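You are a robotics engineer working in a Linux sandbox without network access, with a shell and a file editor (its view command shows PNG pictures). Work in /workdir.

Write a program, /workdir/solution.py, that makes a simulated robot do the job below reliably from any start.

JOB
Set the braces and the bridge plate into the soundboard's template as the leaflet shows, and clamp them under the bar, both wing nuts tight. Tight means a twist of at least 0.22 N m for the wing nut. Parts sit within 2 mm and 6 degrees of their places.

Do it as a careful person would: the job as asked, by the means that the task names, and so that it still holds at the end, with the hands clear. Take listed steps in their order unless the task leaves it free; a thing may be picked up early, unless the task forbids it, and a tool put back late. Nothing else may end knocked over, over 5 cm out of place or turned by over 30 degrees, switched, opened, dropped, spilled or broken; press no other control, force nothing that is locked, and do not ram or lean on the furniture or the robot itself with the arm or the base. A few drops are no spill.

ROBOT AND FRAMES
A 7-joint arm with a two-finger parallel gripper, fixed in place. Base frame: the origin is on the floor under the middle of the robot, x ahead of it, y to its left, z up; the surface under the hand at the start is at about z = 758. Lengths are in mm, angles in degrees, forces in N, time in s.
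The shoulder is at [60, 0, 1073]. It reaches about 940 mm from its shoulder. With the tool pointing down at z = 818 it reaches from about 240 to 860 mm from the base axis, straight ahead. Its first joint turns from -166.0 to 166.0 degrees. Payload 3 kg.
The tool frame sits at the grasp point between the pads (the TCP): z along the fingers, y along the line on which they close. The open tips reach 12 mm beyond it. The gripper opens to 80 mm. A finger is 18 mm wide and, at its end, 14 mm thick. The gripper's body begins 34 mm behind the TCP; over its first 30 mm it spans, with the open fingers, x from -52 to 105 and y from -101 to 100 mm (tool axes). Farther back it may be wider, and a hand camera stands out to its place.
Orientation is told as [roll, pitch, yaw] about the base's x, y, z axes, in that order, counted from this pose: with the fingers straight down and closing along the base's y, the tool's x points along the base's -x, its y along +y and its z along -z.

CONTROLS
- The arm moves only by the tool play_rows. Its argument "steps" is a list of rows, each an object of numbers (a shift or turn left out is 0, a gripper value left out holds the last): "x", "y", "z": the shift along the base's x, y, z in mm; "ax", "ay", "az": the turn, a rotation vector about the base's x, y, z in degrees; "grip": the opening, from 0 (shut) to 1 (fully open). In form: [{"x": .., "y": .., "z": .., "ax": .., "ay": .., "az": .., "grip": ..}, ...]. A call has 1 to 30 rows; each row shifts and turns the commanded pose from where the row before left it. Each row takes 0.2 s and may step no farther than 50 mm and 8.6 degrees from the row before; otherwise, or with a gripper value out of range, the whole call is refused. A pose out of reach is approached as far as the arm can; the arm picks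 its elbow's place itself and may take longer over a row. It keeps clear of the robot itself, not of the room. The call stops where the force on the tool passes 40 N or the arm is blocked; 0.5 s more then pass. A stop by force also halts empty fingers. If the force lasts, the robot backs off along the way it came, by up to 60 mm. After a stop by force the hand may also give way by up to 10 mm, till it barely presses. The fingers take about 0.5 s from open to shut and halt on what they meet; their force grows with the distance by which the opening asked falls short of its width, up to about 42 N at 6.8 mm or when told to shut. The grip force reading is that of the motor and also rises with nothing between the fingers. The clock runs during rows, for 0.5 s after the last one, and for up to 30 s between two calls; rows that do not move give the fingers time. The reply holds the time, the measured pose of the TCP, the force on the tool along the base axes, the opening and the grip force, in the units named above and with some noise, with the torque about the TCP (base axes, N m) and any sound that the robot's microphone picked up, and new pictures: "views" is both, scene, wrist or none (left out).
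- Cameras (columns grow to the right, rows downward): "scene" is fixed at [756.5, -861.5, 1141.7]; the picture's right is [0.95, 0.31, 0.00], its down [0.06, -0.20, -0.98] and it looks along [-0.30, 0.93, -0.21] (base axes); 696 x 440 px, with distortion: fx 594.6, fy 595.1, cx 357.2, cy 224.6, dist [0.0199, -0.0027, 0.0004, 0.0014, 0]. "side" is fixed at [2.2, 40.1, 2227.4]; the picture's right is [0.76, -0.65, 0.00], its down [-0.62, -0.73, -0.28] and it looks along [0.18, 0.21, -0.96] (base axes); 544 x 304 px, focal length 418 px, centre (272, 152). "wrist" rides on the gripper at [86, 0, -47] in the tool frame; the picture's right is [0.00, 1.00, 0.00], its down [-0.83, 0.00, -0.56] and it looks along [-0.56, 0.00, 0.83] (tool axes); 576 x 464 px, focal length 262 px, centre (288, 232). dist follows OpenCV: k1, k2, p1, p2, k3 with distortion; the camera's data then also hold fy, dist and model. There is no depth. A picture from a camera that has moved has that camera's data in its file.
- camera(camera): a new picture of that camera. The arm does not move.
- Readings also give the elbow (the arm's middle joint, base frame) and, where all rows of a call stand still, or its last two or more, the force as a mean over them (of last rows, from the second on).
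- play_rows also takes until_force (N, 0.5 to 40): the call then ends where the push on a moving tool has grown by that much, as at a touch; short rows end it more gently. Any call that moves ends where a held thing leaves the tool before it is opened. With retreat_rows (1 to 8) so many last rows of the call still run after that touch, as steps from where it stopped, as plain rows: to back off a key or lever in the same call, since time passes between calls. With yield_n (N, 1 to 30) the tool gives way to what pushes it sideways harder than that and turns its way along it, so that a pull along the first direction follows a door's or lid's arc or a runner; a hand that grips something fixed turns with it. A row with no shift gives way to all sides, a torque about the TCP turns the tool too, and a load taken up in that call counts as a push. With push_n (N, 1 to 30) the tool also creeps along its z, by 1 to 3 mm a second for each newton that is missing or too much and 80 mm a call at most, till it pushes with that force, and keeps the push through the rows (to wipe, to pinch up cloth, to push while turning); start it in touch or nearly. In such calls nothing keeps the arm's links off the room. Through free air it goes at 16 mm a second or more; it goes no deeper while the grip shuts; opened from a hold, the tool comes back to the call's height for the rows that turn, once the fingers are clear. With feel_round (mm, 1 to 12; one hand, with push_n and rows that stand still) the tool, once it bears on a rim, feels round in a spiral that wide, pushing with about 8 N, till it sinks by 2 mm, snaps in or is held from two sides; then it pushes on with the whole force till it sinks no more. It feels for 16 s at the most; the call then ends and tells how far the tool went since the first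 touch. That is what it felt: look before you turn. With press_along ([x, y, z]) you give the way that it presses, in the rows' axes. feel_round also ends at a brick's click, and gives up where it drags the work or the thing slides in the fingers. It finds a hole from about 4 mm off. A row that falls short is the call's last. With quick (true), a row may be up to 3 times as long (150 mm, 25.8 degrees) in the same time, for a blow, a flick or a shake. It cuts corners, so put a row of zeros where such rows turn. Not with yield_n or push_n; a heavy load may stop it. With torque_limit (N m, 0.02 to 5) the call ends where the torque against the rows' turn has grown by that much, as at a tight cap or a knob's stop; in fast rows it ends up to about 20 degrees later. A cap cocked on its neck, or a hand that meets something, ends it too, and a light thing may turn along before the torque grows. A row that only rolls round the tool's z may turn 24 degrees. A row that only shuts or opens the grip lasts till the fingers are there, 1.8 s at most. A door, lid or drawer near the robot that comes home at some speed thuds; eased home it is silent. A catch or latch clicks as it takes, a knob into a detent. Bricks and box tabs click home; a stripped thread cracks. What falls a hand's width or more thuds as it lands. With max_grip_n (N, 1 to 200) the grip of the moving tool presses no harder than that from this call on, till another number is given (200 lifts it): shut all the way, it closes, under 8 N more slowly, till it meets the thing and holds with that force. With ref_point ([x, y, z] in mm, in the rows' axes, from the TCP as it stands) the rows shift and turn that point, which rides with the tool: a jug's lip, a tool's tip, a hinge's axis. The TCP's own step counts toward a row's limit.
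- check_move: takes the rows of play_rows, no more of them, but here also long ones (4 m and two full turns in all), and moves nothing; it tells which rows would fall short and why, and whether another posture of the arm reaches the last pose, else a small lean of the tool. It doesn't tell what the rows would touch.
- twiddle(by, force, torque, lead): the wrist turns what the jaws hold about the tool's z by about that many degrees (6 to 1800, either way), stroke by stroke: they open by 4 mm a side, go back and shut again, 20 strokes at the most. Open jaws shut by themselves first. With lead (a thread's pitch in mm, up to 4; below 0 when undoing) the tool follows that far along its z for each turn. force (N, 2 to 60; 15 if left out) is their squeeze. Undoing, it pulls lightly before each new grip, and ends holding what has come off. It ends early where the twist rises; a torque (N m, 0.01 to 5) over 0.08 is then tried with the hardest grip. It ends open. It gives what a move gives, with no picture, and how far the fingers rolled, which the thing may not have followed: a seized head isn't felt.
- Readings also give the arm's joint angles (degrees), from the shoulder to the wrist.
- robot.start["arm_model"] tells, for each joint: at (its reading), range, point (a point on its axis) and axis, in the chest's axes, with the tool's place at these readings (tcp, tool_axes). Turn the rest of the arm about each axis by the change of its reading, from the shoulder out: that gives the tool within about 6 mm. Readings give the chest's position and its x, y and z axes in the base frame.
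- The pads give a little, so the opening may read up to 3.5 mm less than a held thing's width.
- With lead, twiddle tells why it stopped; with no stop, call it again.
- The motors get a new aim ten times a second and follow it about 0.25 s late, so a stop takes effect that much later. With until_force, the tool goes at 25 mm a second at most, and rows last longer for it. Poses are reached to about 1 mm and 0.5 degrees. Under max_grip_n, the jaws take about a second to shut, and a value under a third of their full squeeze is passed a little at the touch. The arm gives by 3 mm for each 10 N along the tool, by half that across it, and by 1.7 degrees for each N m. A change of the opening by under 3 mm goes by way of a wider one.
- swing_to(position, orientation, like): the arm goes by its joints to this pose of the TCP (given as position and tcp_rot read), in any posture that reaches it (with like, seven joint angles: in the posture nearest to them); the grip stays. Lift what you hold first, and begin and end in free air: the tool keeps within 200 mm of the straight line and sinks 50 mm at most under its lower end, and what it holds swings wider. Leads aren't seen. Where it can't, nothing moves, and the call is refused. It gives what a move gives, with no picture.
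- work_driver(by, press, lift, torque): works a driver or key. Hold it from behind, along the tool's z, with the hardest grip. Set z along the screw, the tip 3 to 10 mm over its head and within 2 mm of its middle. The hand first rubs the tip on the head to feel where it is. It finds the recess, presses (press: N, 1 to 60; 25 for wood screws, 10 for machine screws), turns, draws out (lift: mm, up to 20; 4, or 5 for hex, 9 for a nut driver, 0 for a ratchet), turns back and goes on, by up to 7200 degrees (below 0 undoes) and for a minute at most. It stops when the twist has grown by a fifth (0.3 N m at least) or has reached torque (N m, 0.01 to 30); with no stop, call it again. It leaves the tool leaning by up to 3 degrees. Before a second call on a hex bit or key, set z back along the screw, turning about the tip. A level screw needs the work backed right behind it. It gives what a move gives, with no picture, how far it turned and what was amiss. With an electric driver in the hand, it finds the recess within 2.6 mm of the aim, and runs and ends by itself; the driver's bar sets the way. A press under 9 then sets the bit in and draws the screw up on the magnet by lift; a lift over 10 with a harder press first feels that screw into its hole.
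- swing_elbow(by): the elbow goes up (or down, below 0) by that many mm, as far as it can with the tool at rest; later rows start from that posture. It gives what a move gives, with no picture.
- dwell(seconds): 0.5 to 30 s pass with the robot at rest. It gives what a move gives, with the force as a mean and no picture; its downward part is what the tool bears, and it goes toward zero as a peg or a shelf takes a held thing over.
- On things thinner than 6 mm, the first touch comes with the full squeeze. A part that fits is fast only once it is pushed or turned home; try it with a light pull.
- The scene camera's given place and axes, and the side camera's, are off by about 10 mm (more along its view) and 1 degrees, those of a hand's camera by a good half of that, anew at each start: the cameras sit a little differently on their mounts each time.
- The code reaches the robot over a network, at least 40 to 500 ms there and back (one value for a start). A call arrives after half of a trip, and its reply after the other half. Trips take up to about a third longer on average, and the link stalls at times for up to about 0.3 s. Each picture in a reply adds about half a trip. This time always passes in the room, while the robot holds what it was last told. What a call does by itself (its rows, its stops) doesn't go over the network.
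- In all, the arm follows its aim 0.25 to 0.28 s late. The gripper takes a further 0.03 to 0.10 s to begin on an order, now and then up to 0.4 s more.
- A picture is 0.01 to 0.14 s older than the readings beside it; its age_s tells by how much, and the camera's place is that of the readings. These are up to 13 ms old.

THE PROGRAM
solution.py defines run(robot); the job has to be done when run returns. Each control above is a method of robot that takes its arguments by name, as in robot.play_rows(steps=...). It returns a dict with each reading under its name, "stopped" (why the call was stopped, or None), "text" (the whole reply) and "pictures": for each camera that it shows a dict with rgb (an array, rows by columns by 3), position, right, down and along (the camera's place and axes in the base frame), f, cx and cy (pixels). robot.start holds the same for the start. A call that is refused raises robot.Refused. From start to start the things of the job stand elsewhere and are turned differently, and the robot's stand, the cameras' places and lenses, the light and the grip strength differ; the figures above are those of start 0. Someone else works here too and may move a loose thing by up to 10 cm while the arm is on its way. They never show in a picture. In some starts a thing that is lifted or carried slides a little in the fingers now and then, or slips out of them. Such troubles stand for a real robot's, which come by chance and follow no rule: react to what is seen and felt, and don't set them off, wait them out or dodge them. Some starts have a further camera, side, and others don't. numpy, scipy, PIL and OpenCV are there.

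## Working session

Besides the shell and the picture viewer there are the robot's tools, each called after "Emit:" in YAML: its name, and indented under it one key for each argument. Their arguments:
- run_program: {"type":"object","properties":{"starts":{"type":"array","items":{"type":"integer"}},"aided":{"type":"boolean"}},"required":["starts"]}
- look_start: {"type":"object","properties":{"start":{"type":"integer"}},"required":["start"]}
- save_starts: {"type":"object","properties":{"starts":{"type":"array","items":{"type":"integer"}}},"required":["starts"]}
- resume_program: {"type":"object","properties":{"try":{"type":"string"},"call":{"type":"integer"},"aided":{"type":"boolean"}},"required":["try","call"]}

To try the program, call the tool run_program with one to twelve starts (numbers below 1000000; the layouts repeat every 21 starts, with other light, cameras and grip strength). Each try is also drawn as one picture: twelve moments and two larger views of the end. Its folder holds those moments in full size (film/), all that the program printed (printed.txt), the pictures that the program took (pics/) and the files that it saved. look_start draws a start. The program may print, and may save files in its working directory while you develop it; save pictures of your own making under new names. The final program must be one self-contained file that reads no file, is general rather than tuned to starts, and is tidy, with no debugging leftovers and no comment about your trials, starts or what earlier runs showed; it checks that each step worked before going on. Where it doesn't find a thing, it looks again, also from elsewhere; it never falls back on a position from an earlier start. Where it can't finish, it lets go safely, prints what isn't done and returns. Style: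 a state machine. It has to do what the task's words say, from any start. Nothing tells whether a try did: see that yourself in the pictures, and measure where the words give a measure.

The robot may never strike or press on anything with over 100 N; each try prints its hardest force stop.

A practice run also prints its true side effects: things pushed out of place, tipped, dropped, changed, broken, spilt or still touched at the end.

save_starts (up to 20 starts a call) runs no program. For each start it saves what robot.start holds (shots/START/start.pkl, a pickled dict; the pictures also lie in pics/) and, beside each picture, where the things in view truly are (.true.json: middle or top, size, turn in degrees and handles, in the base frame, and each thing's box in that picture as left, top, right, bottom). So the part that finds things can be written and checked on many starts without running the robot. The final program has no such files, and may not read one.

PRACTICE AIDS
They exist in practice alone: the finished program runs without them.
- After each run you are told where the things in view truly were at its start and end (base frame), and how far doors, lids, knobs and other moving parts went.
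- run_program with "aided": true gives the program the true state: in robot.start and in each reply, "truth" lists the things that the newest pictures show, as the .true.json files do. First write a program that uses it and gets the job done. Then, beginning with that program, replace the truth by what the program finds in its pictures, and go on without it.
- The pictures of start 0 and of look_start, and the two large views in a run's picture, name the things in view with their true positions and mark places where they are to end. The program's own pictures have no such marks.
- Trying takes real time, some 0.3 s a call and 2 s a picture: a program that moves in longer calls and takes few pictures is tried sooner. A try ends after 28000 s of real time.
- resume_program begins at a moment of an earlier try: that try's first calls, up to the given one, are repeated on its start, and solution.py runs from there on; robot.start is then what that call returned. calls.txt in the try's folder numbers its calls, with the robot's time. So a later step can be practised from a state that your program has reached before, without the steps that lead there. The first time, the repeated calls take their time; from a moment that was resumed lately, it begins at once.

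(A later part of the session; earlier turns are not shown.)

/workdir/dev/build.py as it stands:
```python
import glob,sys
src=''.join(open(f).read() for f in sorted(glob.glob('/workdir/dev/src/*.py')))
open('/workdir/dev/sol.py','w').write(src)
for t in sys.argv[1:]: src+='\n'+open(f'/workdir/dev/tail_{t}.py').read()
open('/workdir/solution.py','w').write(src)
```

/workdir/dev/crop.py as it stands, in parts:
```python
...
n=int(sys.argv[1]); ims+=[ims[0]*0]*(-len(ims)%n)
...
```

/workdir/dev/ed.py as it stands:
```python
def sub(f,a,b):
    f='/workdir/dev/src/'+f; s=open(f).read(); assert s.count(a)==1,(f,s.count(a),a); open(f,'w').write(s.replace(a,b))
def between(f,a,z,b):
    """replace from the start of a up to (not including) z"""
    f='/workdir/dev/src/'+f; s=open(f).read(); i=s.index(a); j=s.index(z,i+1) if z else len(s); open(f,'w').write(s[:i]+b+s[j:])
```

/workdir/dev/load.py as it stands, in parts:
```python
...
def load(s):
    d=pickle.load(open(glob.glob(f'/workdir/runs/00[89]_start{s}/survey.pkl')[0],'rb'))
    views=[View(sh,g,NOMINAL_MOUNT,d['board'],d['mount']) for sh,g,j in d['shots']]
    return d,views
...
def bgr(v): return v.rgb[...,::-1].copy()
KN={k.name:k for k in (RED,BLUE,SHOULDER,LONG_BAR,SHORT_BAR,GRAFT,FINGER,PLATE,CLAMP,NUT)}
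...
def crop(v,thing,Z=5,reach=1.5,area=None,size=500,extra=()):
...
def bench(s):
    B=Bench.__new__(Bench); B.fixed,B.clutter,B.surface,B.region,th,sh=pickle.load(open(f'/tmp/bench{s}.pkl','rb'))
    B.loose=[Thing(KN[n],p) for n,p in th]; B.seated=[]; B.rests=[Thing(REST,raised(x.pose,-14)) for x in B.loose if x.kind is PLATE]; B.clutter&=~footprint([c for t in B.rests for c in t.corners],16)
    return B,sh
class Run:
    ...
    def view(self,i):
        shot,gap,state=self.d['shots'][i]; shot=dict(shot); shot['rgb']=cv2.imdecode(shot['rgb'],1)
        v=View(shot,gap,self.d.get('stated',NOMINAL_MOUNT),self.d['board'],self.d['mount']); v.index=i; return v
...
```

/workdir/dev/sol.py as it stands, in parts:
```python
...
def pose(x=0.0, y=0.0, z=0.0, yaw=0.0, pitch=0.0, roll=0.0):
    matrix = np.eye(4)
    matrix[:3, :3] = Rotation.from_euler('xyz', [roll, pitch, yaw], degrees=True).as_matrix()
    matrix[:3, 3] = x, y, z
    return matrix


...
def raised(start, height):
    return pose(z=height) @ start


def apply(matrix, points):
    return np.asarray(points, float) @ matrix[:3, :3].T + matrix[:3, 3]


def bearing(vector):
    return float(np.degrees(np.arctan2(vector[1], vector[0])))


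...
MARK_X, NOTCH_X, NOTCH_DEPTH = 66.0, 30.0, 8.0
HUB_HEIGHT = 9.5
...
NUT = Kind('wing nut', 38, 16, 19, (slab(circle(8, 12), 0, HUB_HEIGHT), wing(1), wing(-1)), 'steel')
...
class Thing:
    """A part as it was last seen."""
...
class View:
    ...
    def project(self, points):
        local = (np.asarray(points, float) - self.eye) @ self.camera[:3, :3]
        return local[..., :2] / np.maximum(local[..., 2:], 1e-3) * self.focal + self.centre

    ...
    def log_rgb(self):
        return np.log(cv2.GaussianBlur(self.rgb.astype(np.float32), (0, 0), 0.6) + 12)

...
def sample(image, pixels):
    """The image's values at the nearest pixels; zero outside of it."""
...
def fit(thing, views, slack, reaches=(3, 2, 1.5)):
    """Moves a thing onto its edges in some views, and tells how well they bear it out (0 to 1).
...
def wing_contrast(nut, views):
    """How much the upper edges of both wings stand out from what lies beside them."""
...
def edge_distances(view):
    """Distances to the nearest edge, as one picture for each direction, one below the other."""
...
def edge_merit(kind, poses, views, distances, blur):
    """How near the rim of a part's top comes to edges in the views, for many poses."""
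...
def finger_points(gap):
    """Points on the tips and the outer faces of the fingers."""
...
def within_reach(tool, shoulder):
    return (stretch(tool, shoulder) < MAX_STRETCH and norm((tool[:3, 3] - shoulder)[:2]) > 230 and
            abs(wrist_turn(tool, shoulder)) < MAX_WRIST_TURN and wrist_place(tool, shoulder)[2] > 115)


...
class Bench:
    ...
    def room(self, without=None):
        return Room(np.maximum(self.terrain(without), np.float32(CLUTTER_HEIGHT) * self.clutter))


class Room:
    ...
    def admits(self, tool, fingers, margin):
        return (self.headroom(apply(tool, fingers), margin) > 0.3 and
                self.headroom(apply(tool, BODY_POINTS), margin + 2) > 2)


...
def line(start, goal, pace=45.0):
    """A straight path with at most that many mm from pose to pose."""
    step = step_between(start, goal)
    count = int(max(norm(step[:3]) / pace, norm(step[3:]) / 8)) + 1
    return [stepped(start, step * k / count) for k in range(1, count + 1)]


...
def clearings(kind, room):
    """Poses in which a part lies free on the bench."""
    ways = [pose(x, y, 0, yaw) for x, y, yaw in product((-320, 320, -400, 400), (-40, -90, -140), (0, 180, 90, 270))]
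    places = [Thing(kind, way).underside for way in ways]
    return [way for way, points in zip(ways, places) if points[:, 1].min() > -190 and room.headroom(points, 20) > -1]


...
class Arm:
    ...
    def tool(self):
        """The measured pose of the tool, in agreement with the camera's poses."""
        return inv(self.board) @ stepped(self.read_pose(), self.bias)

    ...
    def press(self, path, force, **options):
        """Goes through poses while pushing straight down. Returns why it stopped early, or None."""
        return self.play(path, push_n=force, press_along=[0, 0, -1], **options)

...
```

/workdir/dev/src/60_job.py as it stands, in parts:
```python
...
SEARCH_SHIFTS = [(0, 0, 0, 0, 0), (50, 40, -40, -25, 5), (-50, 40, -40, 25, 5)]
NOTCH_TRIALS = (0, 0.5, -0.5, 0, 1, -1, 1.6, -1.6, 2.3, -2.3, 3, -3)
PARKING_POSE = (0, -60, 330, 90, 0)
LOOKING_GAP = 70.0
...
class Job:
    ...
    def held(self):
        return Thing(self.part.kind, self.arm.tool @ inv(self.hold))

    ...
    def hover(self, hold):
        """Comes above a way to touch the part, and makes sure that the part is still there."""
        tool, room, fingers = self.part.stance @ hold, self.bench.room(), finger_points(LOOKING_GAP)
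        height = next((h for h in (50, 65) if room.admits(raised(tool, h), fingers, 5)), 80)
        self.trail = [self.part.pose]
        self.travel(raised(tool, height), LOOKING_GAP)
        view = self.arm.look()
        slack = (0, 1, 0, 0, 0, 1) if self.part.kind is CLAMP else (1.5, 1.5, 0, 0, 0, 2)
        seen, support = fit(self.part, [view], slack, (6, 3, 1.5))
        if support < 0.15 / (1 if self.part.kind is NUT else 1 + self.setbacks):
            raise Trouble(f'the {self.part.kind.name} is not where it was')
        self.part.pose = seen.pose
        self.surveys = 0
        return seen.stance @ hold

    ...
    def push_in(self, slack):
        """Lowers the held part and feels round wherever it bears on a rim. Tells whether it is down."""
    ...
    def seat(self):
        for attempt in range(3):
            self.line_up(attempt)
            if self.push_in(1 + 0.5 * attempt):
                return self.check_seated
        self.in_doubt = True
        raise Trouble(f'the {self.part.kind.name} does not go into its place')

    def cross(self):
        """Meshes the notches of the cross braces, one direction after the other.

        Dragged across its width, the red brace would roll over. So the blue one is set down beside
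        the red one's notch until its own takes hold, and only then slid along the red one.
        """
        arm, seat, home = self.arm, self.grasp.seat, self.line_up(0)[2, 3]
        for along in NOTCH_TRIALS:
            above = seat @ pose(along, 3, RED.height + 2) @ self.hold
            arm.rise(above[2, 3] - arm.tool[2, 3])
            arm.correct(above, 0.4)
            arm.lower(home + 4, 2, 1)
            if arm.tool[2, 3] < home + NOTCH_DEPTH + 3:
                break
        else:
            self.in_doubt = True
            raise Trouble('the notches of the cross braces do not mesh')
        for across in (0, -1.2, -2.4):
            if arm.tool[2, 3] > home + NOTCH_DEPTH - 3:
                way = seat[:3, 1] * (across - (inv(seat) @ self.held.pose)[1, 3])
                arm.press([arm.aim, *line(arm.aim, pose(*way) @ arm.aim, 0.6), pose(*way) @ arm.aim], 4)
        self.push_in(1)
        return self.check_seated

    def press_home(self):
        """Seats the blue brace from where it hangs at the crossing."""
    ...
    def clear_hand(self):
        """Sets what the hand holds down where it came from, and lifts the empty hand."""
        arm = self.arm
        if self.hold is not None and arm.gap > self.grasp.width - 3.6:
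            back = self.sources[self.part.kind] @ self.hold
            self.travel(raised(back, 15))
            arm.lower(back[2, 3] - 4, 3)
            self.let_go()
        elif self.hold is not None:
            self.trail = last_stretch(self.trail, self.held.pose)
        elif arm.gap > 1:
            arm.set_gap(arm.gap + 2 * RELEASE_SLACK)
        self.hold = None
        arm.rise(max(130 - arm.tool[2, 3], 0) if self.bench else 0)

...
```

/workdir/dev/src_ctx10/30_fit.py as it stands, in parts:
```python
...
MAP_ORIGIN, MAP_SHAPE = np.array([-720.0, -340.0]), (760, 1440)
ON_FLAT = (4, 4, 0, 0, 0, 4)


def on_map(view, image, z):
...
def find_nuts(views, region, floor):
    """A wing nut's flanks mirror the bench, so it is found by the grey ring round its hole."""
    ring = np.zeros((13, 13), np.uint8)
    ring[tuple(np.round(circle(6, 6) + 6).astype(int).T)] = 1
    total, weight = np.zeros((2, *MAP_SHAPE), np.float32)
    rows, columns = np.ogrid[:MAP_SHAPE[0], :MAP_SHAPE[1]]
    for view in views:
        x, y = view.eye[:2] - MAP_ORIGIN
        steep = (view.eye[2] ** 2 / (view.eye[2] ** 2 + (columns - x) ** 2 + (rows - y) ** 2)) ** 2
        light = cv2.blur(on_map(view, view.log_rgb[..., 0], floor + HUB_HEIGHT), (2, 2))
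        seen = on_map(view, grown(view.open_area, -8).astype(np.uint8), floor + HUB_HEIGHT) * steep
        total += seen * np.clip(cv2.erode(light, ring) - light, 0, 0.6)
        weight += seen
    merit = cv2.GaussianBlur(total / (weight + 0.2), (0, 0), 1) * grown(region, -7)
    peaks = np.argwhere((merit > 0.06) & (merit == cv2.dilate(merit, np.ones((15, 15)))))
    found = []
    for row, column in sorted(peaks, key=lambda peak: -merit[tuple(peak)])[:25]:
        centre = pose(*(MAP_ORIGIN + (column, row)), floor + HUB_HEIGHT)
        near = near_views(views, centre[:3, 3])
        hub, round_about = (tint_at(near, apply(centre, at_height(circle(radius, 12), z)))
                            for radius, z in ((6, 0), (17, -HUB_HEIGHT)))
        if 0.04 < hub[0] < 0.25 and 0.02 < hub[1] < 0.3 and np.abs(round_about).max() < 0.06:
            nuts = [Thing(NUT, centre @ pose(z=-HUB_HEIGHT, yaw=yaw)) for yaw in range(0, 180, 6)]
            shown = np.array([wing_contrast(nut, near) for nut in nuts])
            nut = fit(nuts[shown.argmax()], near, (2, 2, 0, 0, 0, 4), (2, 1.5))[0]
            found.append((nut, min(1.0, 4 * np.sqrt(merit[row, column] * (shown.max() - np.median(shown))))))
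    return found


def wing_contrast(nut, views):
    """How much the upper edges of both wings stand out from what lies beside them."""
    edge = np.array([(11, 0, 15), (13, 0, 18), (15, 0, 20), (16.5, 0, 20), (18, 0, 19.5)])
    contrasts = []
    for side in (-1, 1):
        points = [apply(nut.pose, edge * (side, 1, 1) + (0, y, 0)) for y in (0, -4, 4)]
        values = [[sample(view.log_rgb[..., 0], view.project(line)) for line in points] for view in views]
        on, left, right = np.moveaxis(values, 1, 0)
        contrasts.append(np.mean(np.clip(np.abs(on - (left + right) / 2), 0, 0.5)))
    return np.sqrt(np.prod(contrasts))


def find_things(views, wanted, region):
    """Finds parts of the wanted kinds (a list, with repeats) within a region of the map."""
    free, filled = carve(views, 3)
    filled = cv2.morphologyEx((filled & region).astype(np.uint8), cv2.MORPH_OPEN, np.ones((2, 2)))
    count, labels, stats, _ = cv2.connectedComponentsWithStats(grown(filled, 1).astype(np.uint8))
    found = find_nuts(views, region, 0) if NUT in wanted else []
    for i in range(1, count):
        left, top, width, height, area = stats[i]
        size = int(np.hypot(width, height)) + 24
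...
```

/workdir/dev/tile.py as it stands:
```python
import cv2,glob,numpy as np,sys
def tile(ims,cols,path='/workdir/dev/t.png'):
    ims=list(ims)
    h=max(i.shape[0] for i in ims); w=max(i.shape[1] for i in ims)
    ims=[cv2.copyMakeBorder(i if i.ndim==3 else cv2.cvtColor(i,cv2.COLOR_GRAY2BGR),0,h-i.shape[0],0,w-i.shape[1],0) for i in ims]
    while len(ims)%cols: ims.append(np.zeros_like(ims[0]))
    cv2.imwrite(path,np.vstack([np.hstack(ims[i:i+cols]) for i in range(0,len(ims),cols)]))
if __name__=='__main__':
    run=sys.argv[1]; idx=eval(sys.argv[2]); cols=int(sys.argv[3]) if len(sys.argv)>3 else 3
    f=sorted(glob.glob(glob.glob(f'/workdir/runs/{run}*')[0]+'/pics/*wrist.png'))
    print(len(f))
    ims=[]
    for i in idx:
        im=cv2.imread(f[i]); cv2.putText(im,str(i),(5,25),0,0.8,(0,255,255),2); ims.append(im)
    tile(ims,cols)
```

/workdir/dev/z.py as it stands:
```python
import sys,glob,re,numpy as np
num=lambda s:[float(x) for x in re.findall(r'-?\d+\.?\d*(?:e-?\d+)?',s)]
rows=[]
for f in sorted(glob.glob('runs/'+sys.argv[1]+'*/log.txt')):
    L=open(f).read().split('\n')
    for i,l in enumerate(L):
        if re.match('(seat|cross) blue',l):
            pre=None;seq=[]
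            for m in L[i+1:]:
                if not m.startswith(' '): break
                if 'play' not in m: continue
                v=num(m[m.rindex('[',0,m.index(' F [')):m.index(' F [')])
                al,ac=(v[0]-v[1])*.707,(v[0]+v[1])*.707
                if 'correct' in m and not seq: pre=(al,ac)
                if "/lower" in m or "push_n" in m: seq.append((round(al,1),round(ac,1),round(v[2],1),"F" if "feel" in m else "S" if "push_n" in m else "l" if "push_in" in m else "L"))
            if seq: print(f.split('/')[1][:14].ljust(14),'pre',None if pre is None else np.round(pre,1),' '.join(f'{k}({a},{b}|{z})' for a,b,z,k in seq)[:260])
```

```bash
cd /workdir && python3 - <<'E'
import sys; sys.path.insert(0,'dev')
from ed import *
J='60_job.py'
sub(J,"NOTCH_TRIALS = (0, 0.5, -0.5, 0, 1, -1, 1.6, -1.6, 2.3, -2.3, 3, -3)\n","NOTCH_TRIALS = (0, 0, 0.5, -0.5, 0, 1, -1, 0.5, -0.5, 1.5, -1.5, 0, 2, -2, 1, -1, 2.7, -2.7)\n")
between(J,"        for across in (0, -1.2, -2.4):","        self.push_in(1)\n        return self.check_seated\n\n    def press_home","""        if arm.tool[2, 3] > home + NOTCH_DEPTH - 3:
            beside = (inv(seat) @ self.held.pose)[1, 3]
            past, centred = (pose(*seat[:3, 1] * (across - beside)) @ arm.aim for across in (-2.6, 0))
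            arm.press([arm.aim, *line(arm.aim, past, 0.6), past, past, *line(past, centred, 0.6)], 4)
""")
sub(J,"""            back = self.sources[self.part.kind] @ self.hold
""","""            kind, room = self.part.kind, self.bench.room()
            ways = [place @ self.hold for place in (self.sources[kind], *clearings(kind, room))]
            back = next((tool for tool in ways if within_reach(tool, arm.shoulder) and
                         room.admits(tool, finger_points(self.grasp.gap), 1)), ways[0])
""")
E
grep -n -E -B14 -A4 "TROUBLE" runs/049_start214/log.txt | cut -c1-250 | sed -e 's/  */ /g' | head -90
```

```text
84- play seat/line_up/correct {'until_force': 5} [-0.04 0.04 6.2 -0.23 0.12 -0.2 ] F [-0.14 0.57 0.3 ] T [-0.01, 0.0, -0.03] gap 7.1
85- play seat/push_in/lower {'until_force': 3} in row 4: TOUCH [-0.04 0.75 4.2 -0.14 0.15 -0.2 ] F [ 0.14 -0.57 -0.2 ] T [-0.01, 0.02, 0.03] gap 7.1
86- play seat/push_in/press {'push_n': 8, 'press_along': [0, 0, -1], 'feel_round': 3} in row 2: it sank and bears again, or is held from two sides [ 0.67 -0.81 -0.3 -0.67 0.19 0. ] F [ 0.44 -0.24 7.23] T [0.01, -0.01, 0.01] gap 7.1
87-check_seated short tone bar t 293.0 pic 26
88- fit check_seated/shows_seated short tone b [-0.92 -0.32 -0.58 0.21 -0.15 0.05] 0.89 pics [26, 27]
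89-choose short tone bar t 301.8 pic 28
90-choose finger brace t 301.8 pic 28
91- part [ 278.14 -136.32 0. ] 86 grasp (array([ 0. , 0. , 17.7]), 0, array([0., 0.]), 19, np.float64(0.5)) slide False cpu 1
92-take finger brace t 301.8 pic 28
93- fit take/hover finger brace [-0.37 0.16 0. 0. 0. 0.18] 0.74 pics [28]
94- play take/come_down/come_near/correct {'until_force': 5} [ 0.39 0.06 -0.24 0.2 0.23 0.24] F [-1.13 -1.13 -0.9 ] T [-0.02, 0.0, 0.01] gap 19.2
95- play take/come_down/lower {'until_force': 5} [ 0.18 -0.44 -1.38 0.2 0.23 0.24] F [ 0.28 -0.42 -0.2 ] T [-0.02, 0.02, 0.02] gap 19.2
96- play take/come_down/correct {'until_force': 5} [-0.1 -0.44 -0.94 0.07 -0.26 -0.26] F [-0.78 -0.64 -0.5 ] T [0.0, 0.01, -0.01] gap 19.2
97- play take/grip {'max_grip_n': 200} [ 0.04 0.13 0.16 0.07 -0.26 -0.26] F [ 0.15 -0.23 0.04] T [0.02, -0.01, -0.01] gap 0.0
98: TROUBLE the finger brace is not between the fingers
99-recover finger brace t 315.1 pic 29
100-survey finger brace t 317.5 pic 29
101- loose [('wing n', 309, 205, 0, 78), ('finger', 336, 138, 0, 39), ('finger', 324, -165, 0, 32), ('flat n', 420, -134, 0, 8), ('wide s', -412, 19, 0, -63), ('finger', 368, -93, 0, -85), ('finger', 177, 232, 0, 81), ('clamp ', -18, -191, 0, 2), (
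102-choose finger brace t 361.0 pic 40
--
215-carry clamp bar t 661.8 pic 63
216-seat clamp bar t 666.8 pic 63
217- play seat/line_up/correct {'until_force': 5} [-0.44 -0.27 37.3 0.24 -0.45 0.23] F [ 0. -0.28 -2.4 ] T [0.01, 0.03, 0.0] gap 27.7
218- play seat/line_up/correct {'until_force': 5} [-0.3 -0.12 36.3 -0.16 0.25 -0.28] F [-0.28 0.14 -1.4 ] T [-0.04, 0.01, 0.03] gap 27.7
219- play seat/push_in/lower {'until_force': 3} in row 27: TOUCH [-0.38 1.22 0.5 -0.16 0.15 -0.18] F [-0.21 0.35 -1.3 ] T [-0.11, -0.11, 0.07] gap 27.7
220-check_seated clamp bar t 675.8 pic 63
221- fit check_seated/shows_seated clamp bar [-0.09 1.13 -0.12 -0.05 -0.06 -0.01] 0.66 pics [63, 64]
222-choose clamp bar t 686.6 pic 65
223-choose wing nut t 686.6 pic 65
224- part [ 239.83 -215.77 0. ] 7 grasp (array([ 0. , 0. , 14.2]), 0, array([0., 0.]), 28, np.float64(0.0)) slide False cpu 0
225-take wing nut t 686.6 pic 65
226- fit take/hover wing nut [-0.2 0.15 0. 0. 0. -0.19] 0.36 pics [65]
227- play take/come_down/come_near/correct {'until_force': 5} in row 3: TOUCH [-1.87 -0.53 2.5 -0.09 -0.06 0.23] F [-0.92 0.21 0.4 ] T [0.01, 0.02, 0.01] gap 27.8
228- play take/come_down/lower {'until_force': 5} in row 4: TOUCH [ 0.07 1.06 6.5 -0.1 -0.01 -0. ] F [ 0.57 -0.85 3.1 ] T [-0.05, 0.06, 0.01] gap 27.7
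229: TROUBLE something is in the way of the fingers
230-recover wing nut t 700.0 pic 66
231-search wing nut t 703.3 pic 66
232- trace wing nut from [ 239.83 -215.77 0. ] to [ 239.83 -215.77 0. ] 7 -> [ 250.18 -227.08 -0.72] [ -0.37 -2.07 -95.63] SIDE+ 0.49 pics [66, 67, 68]
233-choose wing nut t 717.1 pic 69
234- part [ 250.18 -227.08 -0.72] -96 grasp (array([ 3.74, 0. , 15.78]), 180, array([ 0., 24.]), 48, np.float64(2.4)) slide False cpu 0
235-take wing nut t 717.1 pic 69
236- fit take/hover wing nut [ 0.13 -0.09 0. 0. 0. -1.03] 0.29 pics [69]
237- play take/come_down/come_near/correct {'until_force': 5} [ 0.52 -0.7 0.37 -0.11 -0.05 0.22] F [0. 0. 0.4] T [-0.04, -0.02, 0.03] gap 47.8
238- play take/come_down/lower {'until_force': 5} [ 0.66 -1.26 0.18 -0.1 0.04 0.16] F [0.49 0.07 0.4 ] T [0.0, 0.0, 0.01] gap 47.8
239- play take/come_down/correct {'until_force': 5} [ 0.52 0.01 0.51 -0.11 -0.05 -0.28] F [ 0.5 -0.21 0.2 ] T [0.02, -0.01, 0.04] gap 47.8
240- play take/lower {'until_force': 3} in row 4: TOUCH [-0.19 0.01 3.01 -0.11 -0.05 -0.28] F [-0.99 -0. 0.8 ] T [0.02, 0.03, 0.01] gap 47.8
241- play take/grip {'max_grip_n': 7} [-0.07 -0.07 0.5 0.01 0.09 -0.06] F [ 0.06 -0.29 0.39] T [0.06, 0.02, 0.05] gap 36.6
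242-carry wing nut t 738.8 pic 70
243- EXC carry/travel the part has left the hand at [-63.29 -79.05 82.7 ] gap 26.8 t 747.6 stopped in row 30: the held thing left the tool; the commanded pose is now the measured one
244: TROUBLE the part has left the hand
245-recover wing nut t 747.6 pic 70
246-search wing nut t 758.0 pic 70
247- trace wing nut from [ 52.82 -95.23 70.79] to [-50.44 -78.98 73.58] -56 -> [-25.6 -32.89 35.21] [-1.1 4.33 76.16] ON WINGS 0.17 pics [70, 71, 72]
248-survey wing nut t 771.1 pic 73
249- loose [('wing n', 309, 206, 0, 86), ('wing n', -36, -219, 0, 0)] cpu 6
250-choose wing nut t 821.5 pic 84
251- part [ -35.81 -219.15 0. ] 0 grasp (array([ 0. , 0. , 14.2]), 166, array([0., 0.]), 24, np.float64(4.0)) slide False cpu 0
252-take wing nut t 821.5 pic 84
253- fit take/hover wing nut [-0.67 1.89 0. 0. 0. -4.01] 0.11 pics [84]
254: TROUBLE the wing nut is not where it was
255-recover wing nut t 829.6 pic 85
256-search wing nut t 832.4 pic 85
257- trace wing nut from [ -35.81 -219.15 0. ] to [ -35.81 -219.15 0. ] 0 -> [ -29.14 -220.86 -0.01] [ -0.13 -1.1 -127.84] ON WINGS 0.63 pics [85, 86, 87]
258-choose wing nut t 842.5 pic 88
```

```bash
cd /workdir/dev && python3 build.py log && cat crop.py | head -20; python3 - <<'E'
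from load import *
R=Run('049_start214')
ims=[]
for pic in (65,66,67,69):
    f=[f for f in R.fits if pic in f[5]][-1]
    th=Thing(KN[f[1]],f[3]); v=R.view(pic)
    ims.append(crop(v,th,Z=5))
    print(pic,f[0],f[1],np.round(f[3][:3,3]),round(bearing(f[3][:3,0])))
v=R.view(65); ims.append(cv2.resize(bgr(v),(500,500)))
b=R.benches; 
for x in b: print([(n[:6],np.round(p[:3,3]).tolist(),round(bearing(p[:3,0]))) for n,p in x[1] if 'nut' in n],x[4])
print(inv(R.d['board'])@pose(409,169,750,18),bearing((inv(R.d['board'])@pose(409,169,750,18))[:3,0]))
cv2.imwrite('t.png',np.concatenate([np.concatenate(ims[:3],1),np.concatenate(ims[3:]+[ims[0]*0],1)]))
E
```

```text
from load import *
# crop.py cols RUN:pic:x:y[:zoom] ...
ims=[];Rs={}
for a in sys.argv[2:]:
    r,i,x,y,*z=a.split(':'); R=Rs.setdefault(r,Run(r)); v=R.view(int(i)); c=v.project(np.array([[float(x),float(y),28.]]))[0]; Z=float(z[0]) if z else 2.5
    im=cv2.warpAffine(bgr(v),np.array([[Z,0,170-Z*c[0]],[0,Z,170-Z*c[1]]]),(340,340),flags=cv2.INTER_CUBIC); cv2.putText(im,i,(4,18),0,0.6,(0,255,255),2); ims.append(im)
n=int(sys.argv[1]); ims+=[ims[0]*0]*(-len(ims)%n)
cv2.imwrite('t.png',np.vstack([np.hstack(ims[k:k+n]) for k in range(0,len(ims),n)]))
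65 take/hover wing nut [ 240. -216.    0.] 7
66 trace wing nut~~ [ 250. -227.   -1.] -96
67 trace wing nut~~ [ 250. -227.   -1.] -96
69 take/hover wing nut~~ [ 250. -227.   -1.] -97
[('wing n', [309.0, 205.0, 0.0], 87), ('wing n', [240.0, -216.0, 0.0], 62)] 13
[('wing n', [309.0, 205.0, 0.0], 78), ('wing n', [240.0, -216.0, 0.0], 7)] 40
[('wing n', [309.0, 206.0, 0.0], 86), ('wing n', [-36.0, -219.0, 0.0], 0)] 84
[[   0.4525189    -0.89175481    0.          240.83394338]
 [   0.89175481    0.4525189     0.         -215.19520971]
 [   0.            0.            1.            9.67949113]
 [   0.            0.            0.            1.        ]] 63.094590627619226
```

View /workdir/dev/t.png

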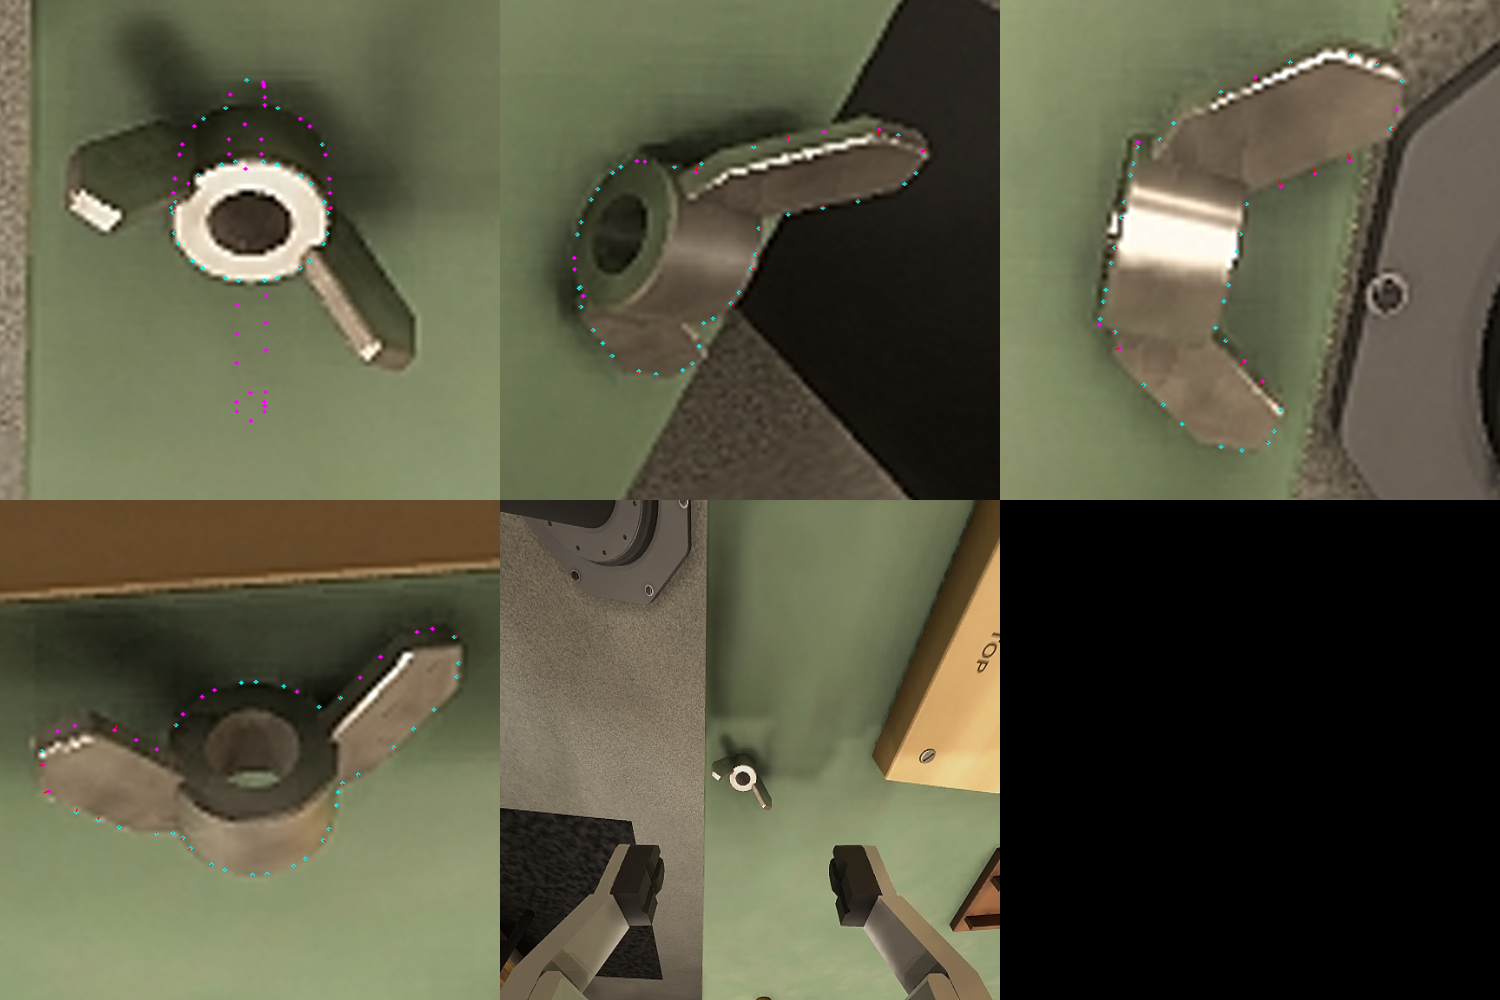

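```bash
cd /workdir/dev && cat > y.py <<'E'
from load import *
import os
data=[]
for d in sorted(glob.glob('/workdir/runs/0[2-4]*')):
    if not os.path.exists(d+'/log.pkl'): continue
    try: R=Run(os.path.basename(d))
    except Exception as e: continue
    for f in R.fits:
        if 'hover' in f[0] and f[1]=='wing nut':
            data.append((os.path.basename(d),f[5][0],R.view(f[5][0]),f[2],f[3],f[4]))
for x in data:
    for n in ('lab','log_rgb','open_area'): x[2].__dict__.pop(n,None)
pickle.dump(data,open('/tmp/nuthov.pkl','wb')); print(len(data))
E
python3 y.py; cat > y2.py <<'E'
from load import *
data=pickle.load(open('/tmp/nuthov.pkl','rb'))
yaws=np.arange(-90,90,6)
for name,pic,v,p0,p1,s in data:
    nuts=[Thing(NUT,p1@pose(yaw=y)) for y in yaws]
    wc=np.array([wing_contrast(n,[v]) for n in nuts])
    em=edge_merit(NUT,np.array([n.pose for n in nuts]),[v],[edge_distances(v)],2)
    fs=np.array([fit(n,[v],(0.3,0.3,0,0,0,3),(2,1.5))[1] for n in nuts[::2]])
    far=np.abs(yaws)>15
    print(name[:14].ljust(14),pic,round(s,2),'| wc',yaws[wc.argmax()],round(wc[~far].max()/wc[far].max(),2),'| em',yaws[em.argmax()],round(em[~far].max()/em[far].max(),2),'| fit',yaws[::2][fs.argmax()],round(fs[~far[::2]].max()/fs[far[::2]].max(),2))
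E
python3 y2.py
```

```text
111
020_start11    88 0.56 | wc 0 2.49 | em 0 1.57 | fit 6 1.21
020_start11    93 0.55 | wc 0 1.73 | em 0 1.74 | fit -6 1.46
020_start11    96 0.59 | wc 0 1.77 | em 0 2.27 | fit -6 1.02
020_start14    93 0.47 | wc 0 1.82 | em 0 1.73 | fit -6 1.43
020_start14    96 0.5 | wc 0 1.25 | em 0 1.57 | fit 6 1.35
020_start2     85 0.59 | wc 0 3.0 | em 0 2.02 | fit 6 1.35
020_start2     88 0.33 | wc 0 1.44 | em 0 1.91 | fit 6 1.52
023_start15    61 0.55 | wc 0 1.35 | em 0 1.38 | fit -6 1.12
023_start15    62 0.14 | wc 6 1.38 | em 12 1.31 | fit 6 1.43
023_start15    74 0.51 | wc 0 1.61 | em 0 1.56 | fit -6 1.21
023_start4     69 0.36 | wc 0 1.33 | em 0 1.7 | fit 6 1.25
023_start4     73 0.7 | wc 0 1.4 | em 0 1.6 | fit -6 1.18
023_start4     74 0.67 | wc 6 2.55 | em 0 1.81 | fit 6 1.17
028_start16    62 0.32 | wc 0 1.46 | em 0 1.71 | fit -6 1.13
028_start16    63 0.66 | wc -18 1.0 | em 0 1.68 | fit -6 1.13
028_start18    65 0.72 | wc 0 1.69 | em 0 1.68 | fit -6 1.15
028_start18    66 0.72 | wc 0 1.18 | em 0 1.59 | fit -6 1.06
028_start19    73 0.44 | wc 0 1.69 | em 0 1.77 | fit 6 1.33
028_start19    74 0.7 | wc 0 1.24 | em 0 1.59 | fit 6 1.22
028_start7     68 0.44 | wc 0 1.37 | em 0 1.14 | fit 6 1.98
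028_start7     72 0.4 | wc 0 1.3 | em 0 2.07 | fit -18 0.88
028_start7     73 0.61 | wc 0 1.82 | em 0 1.22 | fit -6 1.82
033_start21    53 0.33 | wc 0 2.44 | em 0 1.32 | fit -6 1.61
033_start21    54 0.77 | wc 0 2.08 | em 0 2.38 | fit 6 1.44
033_start26    65 0.43 | wc 0 1.97 | em 0 1.8 | fit 6 1.39
033_start26    66 0.52 | wc 0 1.33 | em 0 1.38 | fit -6 1.09
033_start27    92 0.19 | wc 12 1.41 | em 0 1.59 | fit 6 1.41
033_start27    93 0.72 | wc 0 1.73 | em 0 1.28 | fit 6 1.01
033_start29    53 0.65 | wc 0 1.8 | em 0 2.38 | fit 6 1.11
033_start29    54 0.21 | wc 0 1.09 | em 0 1.62 | fit -30 0.91
033_start30    78 0.68 | wc 0 1.63 | em 0 1.8 | fit -6 1.12
033_start30    79 0.3 | wc 6 1.34 | em 0 1.67 | fit -6 1.37
040_start31    57 0.75 | wc 0 2.47 | em 0 1.29 | fit 6 1.77
040_start31    58 0.73 | wc 0 1.46 | em -12 1.14 | fit -6 1.51
040_start34    53 0.66 | wc 0 1.68 | em 0 1.67 | fit 6 1.22
040_start34    54 0.75 | wc 0 1.82 | em 0 1.82 | fit -18 0.96
040_start38    61 0.7 | wc 0 1.74 | em 0 1.81 | fit 6 1.79
040_start38    76 0.82 | wc 0 1.46 | em 0 1.59 | fit 6 1.33
040_start38    94 0.05 | wc -24 0.55 | em 66 0.92 | fit -30 0.95
040_start38    112 0.08 | wc 0 1.47 | em -72 0.51 | fit -6 1.22
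040_start38    130 0.01 | wc 84 0.96 | em -24 0.43 | fit -54 0.33
040_start38    156 0.01 | wc -72 0.16 | em -78 0.08 | fit -78 0.26
040_start38    171 0.03 | wc 66 0.64 | em -72 0.71 | fit -78 0.58
040_start41    82 0.69 | wc 0 1.39 | em 0 1.7 | fit -6 1.23
040_start41    83 0.76 | wc 0 2.02 | em 0 1.7 | fit -6 1.61
040_start41    87 0.64 | wc 0 2.07 | em 0 1.79 | fit 6 1.27
040_start41    91 0.75 | wc 0 1.88 | em 0 1.48 | fit 6 1.5
040_start41    95 0.75 | wc 0 2.18 | em -6 1.29 | fit 6 1.04
040_start41    99 0.69 | wc 0 2.36 | em 0 1.45 | fit 6 1.55
040_start41    103 0.75 | wc 0 2.2 | em 0 1.42 | fit 6 1.26
040_start41    107 0.69 | wc 0 2.04 | em -6 1.58 | fit 6 1.47
040_start41    111 0.75 | wc 0 1.88 | em 0 2.06 | fit 6 1.37
040_start41    115 0.7 | wc 0 1.65 | em -6 1.44 | fit 6 1.63
040_start41    119 0.73 | wc 0 1.96 | em 0 1.47 | fit 6 1.76
040_start41    123 0.81 | wc 0 2.17 | em 0 2.17 | fit -6 1.13
040_start47    53 0.75 | wc 0 2.71 | em 0 2.2 | fit -6 1.37
040_start47    57 0.71 | wc 0 1.75 | em 0 1.75 | fit 6 1.27
040_start47    61 0.66 | wc 0 1.38 | em 0 1.64 | fit -6 1.43
040_start47    62 0.44 | wc 0 1.08 | em 12 1.0 | fit 6 1.09
040_start47    66 0.55 | wc 0 1.52 | em 0 1.4 | fit 6 1.17
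042_start33    13 0.77 | wc 0 1.44 | em 0 1.31 | fit -6 1.39
042_start33    21 0.87 | wc 0 1.49 | em 0 1.89 | fit -6 1.18
042_start33    25 0.87 | wc 0 1.48 | em 0 1.51 | fit 6 1.44
042_start33    29 0.91 | wc 0 2.26 | em 0 1.88 | fit -6 1.29
042_start33    33 0.81 | wc 0 2.46 | em 0 1.32 | fit -6 1.26
042_start33    60 0.83 | wc 0 1.26 | em 0 1.88 | fit -6 1.36
042_start33    64 0.79 | wc 0 1.44 | em 0 1.59 | fit -6 1.42
042_start38    13 0.0 | wc -90 0.37 | em -78 0.18 | fit -90 nan
042_start38    25 0.76 | wc 6 1.99 | em 0 1.36 | fit 6 1.19
042_start38    57 0.87 | wc 0 1.31 | em 0 2.2 | fit 6 1.34
042_start38    72 0.03 | wc 42 0.96 | em -12 1.4 | fit -6 1.12
042_start38    134 0.06 | wc -48 0.97 | em -66 0.65 | fit -30 0.82
042_start38    149 0.07 | wc -6 1.38 | em -90 0.25 | fit -66 0.96
042_start38    161 0.12 | wc -12 1.24 | em 0 1.05 | fit -6 1.43
042_start38    190 0.02 | wc -24 0.37 | em -78 0.21 | fit -30 0.31
042_start38    194 0.65 | wc 6 1.53 | em 0 1.35 | fit 6 1.47
042_start38    202 0.77 | wc 0 1.61 | em 0 2.04 | fit 6 1.89
042_start38    210 0.83 | wc 0 1.28 | em 0 1.52 | fit 6 2.13
042_start38    230 0.05 | wc 24 0.84 | em 42 0.74 | fit 42 0.57
042_start38    254 0.83 | wc 0 1.77 | em 0 1.51 | fit 6 1.4
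043_start34    10 0.88 | wc 0 1.63 | em 0 1.46 | fit 6 1.64
043_start34    62 0.78 | wc 0 1.86 | em 0 2.02 | fit -6 1.51
044_start34    10 0.87 | wc 0 1.63 | em 0 2.03 | fit 6 1.28
044_start34    34 0.87 | wc 12 1.12 | em 0 1.82 | fit 6 1.16
044_start34    38 0.67 | wc 0 1.41 | em 0 1.91 | fit 6 1.42
044_start34    46 0.86 | wc 0 1.23 | em 0 1.17 | fit -6 1.1
044_start34    54 0.85 | wc 0 1.64 | em -12 1.37 | fit 18 0.8
044_start34    58 0.9 | wc 0 1.13 | em 0 1.63 | fit -6 1.0
044_start34    70 0.91 | wc 0 1.5 | em 0 1.64 | fit -6 1.18
044_start34    85 0.83 | wc 0 1.29 | em 12 1.28 | fit 6 1.5
045_start33    65 0.72 | wc 0 1.52 | em 0 1.32 | fit -6 1.35
045_start33    66 0.82 | wc 0 1.27 | em 0 1.57 | fit 6 1.3
045_start41    61 0.83 | wc 0 1.5 | em 0 1.63 | fit -6 1.68
045_start41    62 0.73 | wc -6 2.18 | em 0 1.4 | fit -6 1.44
045_start41    66 0.72 | wc 0 1.64 | em 0 1.59 | fit -6 1.89
047_start34    238 0.67 | wc 0 1.54 | em 0 1.73 | fit 6 1.15
047_start34    239 0.86 | wc 0 1.53 | em 0 1.85 | fit 6 1.76
049_start211   63 0.75 | wc 0 1.86 | em 0 1.6 | fit 6 1.05
049_start211   64 0.75 | wc 0 1.83 | em 0 1.61 | fit -6 1.13
049_start212   61 0.76 | wc -6 1.44 | em 0 1.53 | fit 6 1.39
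049_start212   62 0.85 | wc 0 1.3 | em 0 1.82 | fit 6 1.28
049_start213   69 0.56 | wc 18 0.89 | em 0 1.75 | fit -6 1.2
049_start213   70 0.81 | wc -12 1.22 | em 0 2.13 | fit -6 1.17
049_start214   65 0.36 | wc 54 0.23 | em 54 0.41 | fit 54 0.49
049_start214   84 0.11 | wc -12 1.32 | em 30 0.51 | fit -6 1.98
049_start214   92 0.86 | wc 0 1.42 | em 18 0.91 | fit 6 1.46
049_start214   93 0.72 | wc 6 1.41 | em 0 1.9 | fit -6 1.05
049_start217   95 0.57 | wc 0 1.54 | em 0 1.07 | fit 6 1.25
049_start217   96 0.78 | wc 0 1.67 | em 0 2.11 | fit 6 1.37
049_start38    54 0.72 | wc 0 1.71 | em 0 1.74 | fit -6 1.36
049_start38    55 0.8 | wc 0 1.42 | em 0 1.86 | fit -6 1.51/workdir/dev/y2.py:10: RuntimeWarning: invalid value encountered in scalar divide
  print(name[:14].ljust(14),pic,round(s,2),'| wc',yaws[wc.argmax()],round(wc[~far].max()/wc[far].max(),2),'| em',yaws[em.argmax()],round(em[~far].max()/em[far].max(),2),'| fit',yaws[::2][fs.argmax()],round(fs[~far[::2]].max()/fs[far[::2]].max(),2))
```

```bash
cd /workdir && python3 - <<'E'
import sys; sys.path.insert(0,'dev')
from ed import *
F='30_fit.py'
sub(F,"""            nuts = [Thing(NUT, centre @ pose(z=-HUB_HEIGHT, yaw=yaw)) for yaw in range(0, 180, 6)]
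            shown = np.array([wing_contrast(nut, near) for nut in nuts])
            nut = fit(nuts[shown.argmax()], near, (2, 2, 0, 0, 0, 4), (2, 1.5))[0]
""","""            place = raised(centre, -HUB_HEIGHT)
            shown = wing_contrasts(place, near)
            nut = Thing(NUT, place @ pose(yaw=WING_YAWS[shown.argmax()]))
            nut = fit(nut, near, (2, 2, 0, 0, 0, 4), (2, 1.5))[0]
""")
between(F,"def wing_contrast(nut, views):","def find_things(",'''def wing_contrasts(place, views):
    """How much the upper edges of both wings stand out from what lies beside them, for each yaw."""
    edge = np.array([(11, 0, 15), (13, 0, 18), (15, 0, 20), (16.5, 0, 20), (18, 0, 19.5)])
    contrasts = []
    for yaw, side in product(WING_YAWS, (0, 180)):
        points = [apply(place @ pose(yaw=yaw + side), edge + (0, y, 0)) for y in (0, -4, 4)]
        values = [[sample(view.log_rgb[..., 0], view.project(line)) for line in points] for view in views]
        on, left, right = np.moveaxis(values, 1, 0)
        contrasts.append(np.mean(np.clip(np.abs(on - (left + right) / 2), 0, 0.5)))
    return np.sqrt(np.reshape(contrasts, (-1, 2)).prod(1))


''')
sub(F,"ON_FLAT = (4, 4, 0, 0, 0, 4)\n","ON_FLAT = (4, 4, 0, 0, 0, 4)\nWING_YAWS = range(0, 180, 6)\n")
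sub('60_job.py',"""        seen, support = fit(self.part, [view], slack, (6, 3, 1.5))
""","""        seen, support = fit(self.part, [view], slack, (6, 3, 1.5))
        if self.part.kind is NUT:
            wings = wing_contrasts(seen.pose, [view])
            support *= wings[[-1, 0, 1]].max() > 0.65 * wings.max()
""")
E
python3 dev/build.py log x15; cd dev; python3 - <<'E'
from load import *
data=pickle.load(open('/tmp/nuthov.pkl','rb'))
out=[]
for name,pic,v,p0,p1,s in data:
    w=wing_contrasts(p1,[v]); out.append((round(float(w[[-1,0,1]].max()/w.max()),2),name,pic,round(s,2)))
print(sorted(out)[:16])
E
```

```text
[(0.16, '040_start38', 156, 0.01), (0.18, '049_start214', 65, 0.36), (0.24, '042_start38', 13, 0.0), (0.27, '042_start38', 190, 0.02), (0.42, '040_start38', 171, 0.03), (0.55, '040_start38', 94, 0.05), (0.73, '042_start38', 72, 0.03), (0.83, '049_start214', 84, 0.11), (0.84, '042_start38', 230, 0.05), (0.86, '042_start38', 161, 0.12), (0.89, '049_start213', 69, 0.56), (0.93, '049_start213', 70, 0.81), (0.96, '040_start38', 130, 0.01), (0.97, '042_start38', 134, 0.06), (0.98, '044_start34', 34, 0.87), (0.99, '033_start27', 92, 0.19)]
```

Emit:
run_program:
  starts: [47,41]

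```text
start 47: the program ran to its end; ended at 357 s after 206 calls; force stops 0; side effects: none; picture: runs/051_start47/film.png
truly, at the start (base frame, mm): red-marked cross brace middle [702.0, 397.0, 748.0], turned -7.0 degrees; blue-marked cross brace middle [515.0, 440.0, 748.0], turned 0.0 degrees; wide shoulder brace middle [394.0, 480.0, 748.0], turned -5.0 degrees; long tone bar middle [390.0, 534.0, 748.0], turned 13.0 degrees; short tone bar middle [668.0, -264.0, 748.0], turned 140.0 degrees; finger brace middle [540.0, -362.0, 746.0], turned -109.0 degrees; finger brace middle [473.0, -375.0, 746.0], turned 95.0 degrees; finger brace middle [426.0, -382.0, 746.0], turned -61.0 degrees; finger brace middle [550.0, -216.0, 746.0], turned -95.0 degrees; flat neck graft middle [398.0, -276.0, 744.0], turned -43.0 degrees; bridge plate middle [481.0, -253.0, 756.0], turned 3.0 degrees; clamp bar middle [348.0, 0.0, 749.0], turned 85.0 degrees; wing nut middle [572.0, -158.0, 750.0], turned 81.0 degrees; wing nut middle [308.0, -283.0, 750.0], turned 118.0 degrees
truly, at the end (base frame, mm): red-marked cross brace middle [504.0, 123.0, 768.0], turned -45.0 degrees; blue-marked cross brace middle [547.0, 123.0, 768.0], turned -135.0 degrees; wide shoulder brace middle [394.0, 480.0, 748.0], turned -5.0 degrees; long tone bar middle [390.0, 534.0, 748.0], turned 13.0 degrees; short tone bar middle [668.0, -264.0, 748.0], turned 140.0 degrees; finger brace middle [540.0, -362.0, 746.0], turned -109.0 degrees; finger brace middle [473.0, -375.0, 746.0], turned 95.0 degrees; finger brace middle [426.0, -382.0, 746.0], turned -61.0 degrees; finger brace middle [550.0, -216.0, 746.0], turned -95.0 degrees; flat neck graft middle [398.0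, -276.0, 744.0], turned -43.0 degrees; bridge plate middle [481.0, -253.0, 756.0], turned 3.0 degrees; clamp bar middle [348.0, 0.0, 749.0], turned 85.0 degrees; wing nut middle [572.0, -158.0, 750.0], turned 81.0 degrees; wing nut middle [308.0, -283.0, 750.0], turned 118.0 degrees; leaflet middle [838.0, 82.0, 873.0], turned -92.0 degrees
Not done: blue-marked cross brace, long tone bar, short tone bar, finger brace, finger brace, finger brace, finger brace, flat neck graft, wide shoulder brace, clamp bar, wing nut, wing nut

start 41: the program ran to its end; ended at 518 s after 253 calls; force stops 0; side effects: none; picture: runs/051_start41/film.png
truly, at the start (base frame, mm): red-marked cross brace middle [-8.0, 817.0, 748.0], turned 52.0 degrees; blue-marked cross brace middle [188.0, 750.0, 748.0], turned 46.0 degrees; wide shoulder brace middle [43.0, 737.0, 748.0], turned -118.0 degrees; long tone bar middle [166.0, 690.0, 748.0], turned -133.0 degrees; short tone bar middle [692.0, 428.0, 748.0], turned 152.0 degrees; finger brace middle [569.0, 281.0, 746.0], turned -165.0 degrees; finger brace middle [752.0, 324.0, 746.0], turned -152.0 degrees; finger brace middle [616.0, 279.0, 746.0], turned -144.0 degrees; finger brace middle [746.0, 245.0, 746.0], turned -5.0 degrees; flat neck graft middle [637.0, 195.0, 744.0], turned -31.0 degrees; bridge plate middle [641.0, 349.0, 756.0], turned 51.0 degrees; clamp bar middle [274.0, 398.0, 749.0], turned 141.0 degrees; wing nut middle [501.0, 319.0, 750.0], turned 23.0 degrees; wing nut middle [514.0, 205.0, 750.0], turned -129.0 degrees
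truly, at the end (base frame, mm): red-marked cross brace middle [375.0, 550.0, 768.0], turned 0.0 degrees; blue-marked cross brace middle [405.0, 580.0, 768.0], turned -90.0 degrees; wide shoulder brace middle [43.0, 737.0, 748.0], turned -118.0 degrees; long tone bar middle [166.0, 690.0, 748.0], turned -133.0 degrees; short tone bar middle [692.0, 428.0, 748.0], turned 152.0 degrees; finger brace middle [569.0, 281.0, 746.0], turned -165.0 degrees; finger brace middle [752.0, 324.0, 746.0], turned -152.0 degrees; finger brace middle [616.0, 279.0, 746.0], turned -144.0 degrees; finger brace middle [746.0, 245.0, 746.0], turned -5.0 degrees; flat neck graft middle [637.0, 195.0, 744.0], turned -31.0 degrees; bridge plate middle [641.0, 349.0, 756.0], turned 51.0 degrees; clamp bar middle [274.0, 398.0, 749.0], turned 141.0 degrees; wing nut middle [501.0, 319.0, 750.0], turned 23.0 degrees; wing nut middle [514.0, 205.0, 750.0], turned -129.0 degrees; leaflet middle [643.0, 687.0, 873.0], turned -47.0 degrees
check_seated: RED PULLED OUT
Not done: blue-marked cross brace, long tone bar, short tone bar, finger brace, finger brace, finger brace, finger brace, flat neck graft, wide shoulder brace, clamp bar, wing nut, wing nut
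```

```bash
cd /workdir && python3 dev/z.py 051 | cut -c28-; grep -n -E "passed|TROUBLE" runs/051*/log.txt | cut -c1-250
```

```text
] L(-0.6,3.0|14.7) L(0.2,2.5|7.4) S(0.1,-0.6|1.5) l(-0.1,-0.4|-0.3)
] L(0.4,2.0|7.7) S(-0.1,-0.1|0.4) l(-0.3,-0.1|-0.1)
] L(-0.3,3.5|15.0) L(0.2,3.3|7.3) S(-0.0,-0.3|1.0) l(0.3,-0.3|-0.3)
.9] L(0.0,2.6|7.3) S(0.3,0.3|1.5) l(-0.3,0.4|-0.4)
] L(0.5,3.9|15.0) L(-0.1,3.1|14.6) L(0.2,3.3|15.3) L(0.1,3.0|14.8) L(-0.2,2.5|14.7) L(0.4,3.8|15.4) L(-1.1,2.9|7.2) S(-0.6,0.2|1.9) l(-0.9,0.2|-0.6)
.6] L(0.2,2.3|7.5) S(-0.1,-0.6|1.0) l(-0.2,-0.5|-0.1)
.5] L(-1.2,2.5|15.5) L(0.6,4.1|15.3) L(0.1,2.8|7.3) S(-0.5,0.0|-0.4) l(-0.5,0.0|-0.3)
] L(0.0,4.5|7.4) S(0.9,-0.7|1.3) l(0.6,-0.4|-0.4)
] L(0.5,3.5|7.4) S(0.4,-0.8|1.0) l(-0.1,-0.8|-0.1)
] L(0.6,3.1|7.5) S(-0.0,-1.0|3.3) l(0.4,-0.4|-0.3)
] L(0.6,3.9|7.9) S(0.2,-0.2|1.0) l(0.8,-0.4|-0.1)
.9] L(-0.3,2.4|16.1) L(0.5,2.5|7.9) S(0.8,-0.7|2.0) l(0.0,-0.6|0.1)
] L(1.1,3.2|15.4) L(-0.1,2.4|8.3) S(0.0,0.2|2.4) l(0.0,0.3|1.8) F(1.2,0.4|0.1)
.9] L(-0.1,1.4|8.0) S(0.7,-0.1|0.7) l(0.4,0.0|0.3)
.3] L(0.4,3.9|7.6) S(0.1,-1.0|3.6) l(0.5,-0.6|0.9)
.7] L(-0.0,2.8|8.2) S(-0.1,0.2|-0.2) l(0.1,0.2|-0.2)
.5] L(-1.1,2.7|15.4) L(0.9,4.2|8.2) S(0.3,-0.3|2.5) l(0.1,0.1|0.1)
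.5] L(-0.4,3.1|7.9) S(0.4,0.3|1.7) l(0.2,0.1|0.2)
.7] L(-0.4,1.7|7.6) S(0.2,0.3|1.0) l(-0.4,0.1|0.3)
] L(0.5,1.6|15.3) L(-0.2,3.9|7.7) S(0.3,0.1|0.1) l(-0.0,0.0|-0.1)
```

```bash
cd /workdir && python3 dev/build.py log
```

```text
(no output)
```

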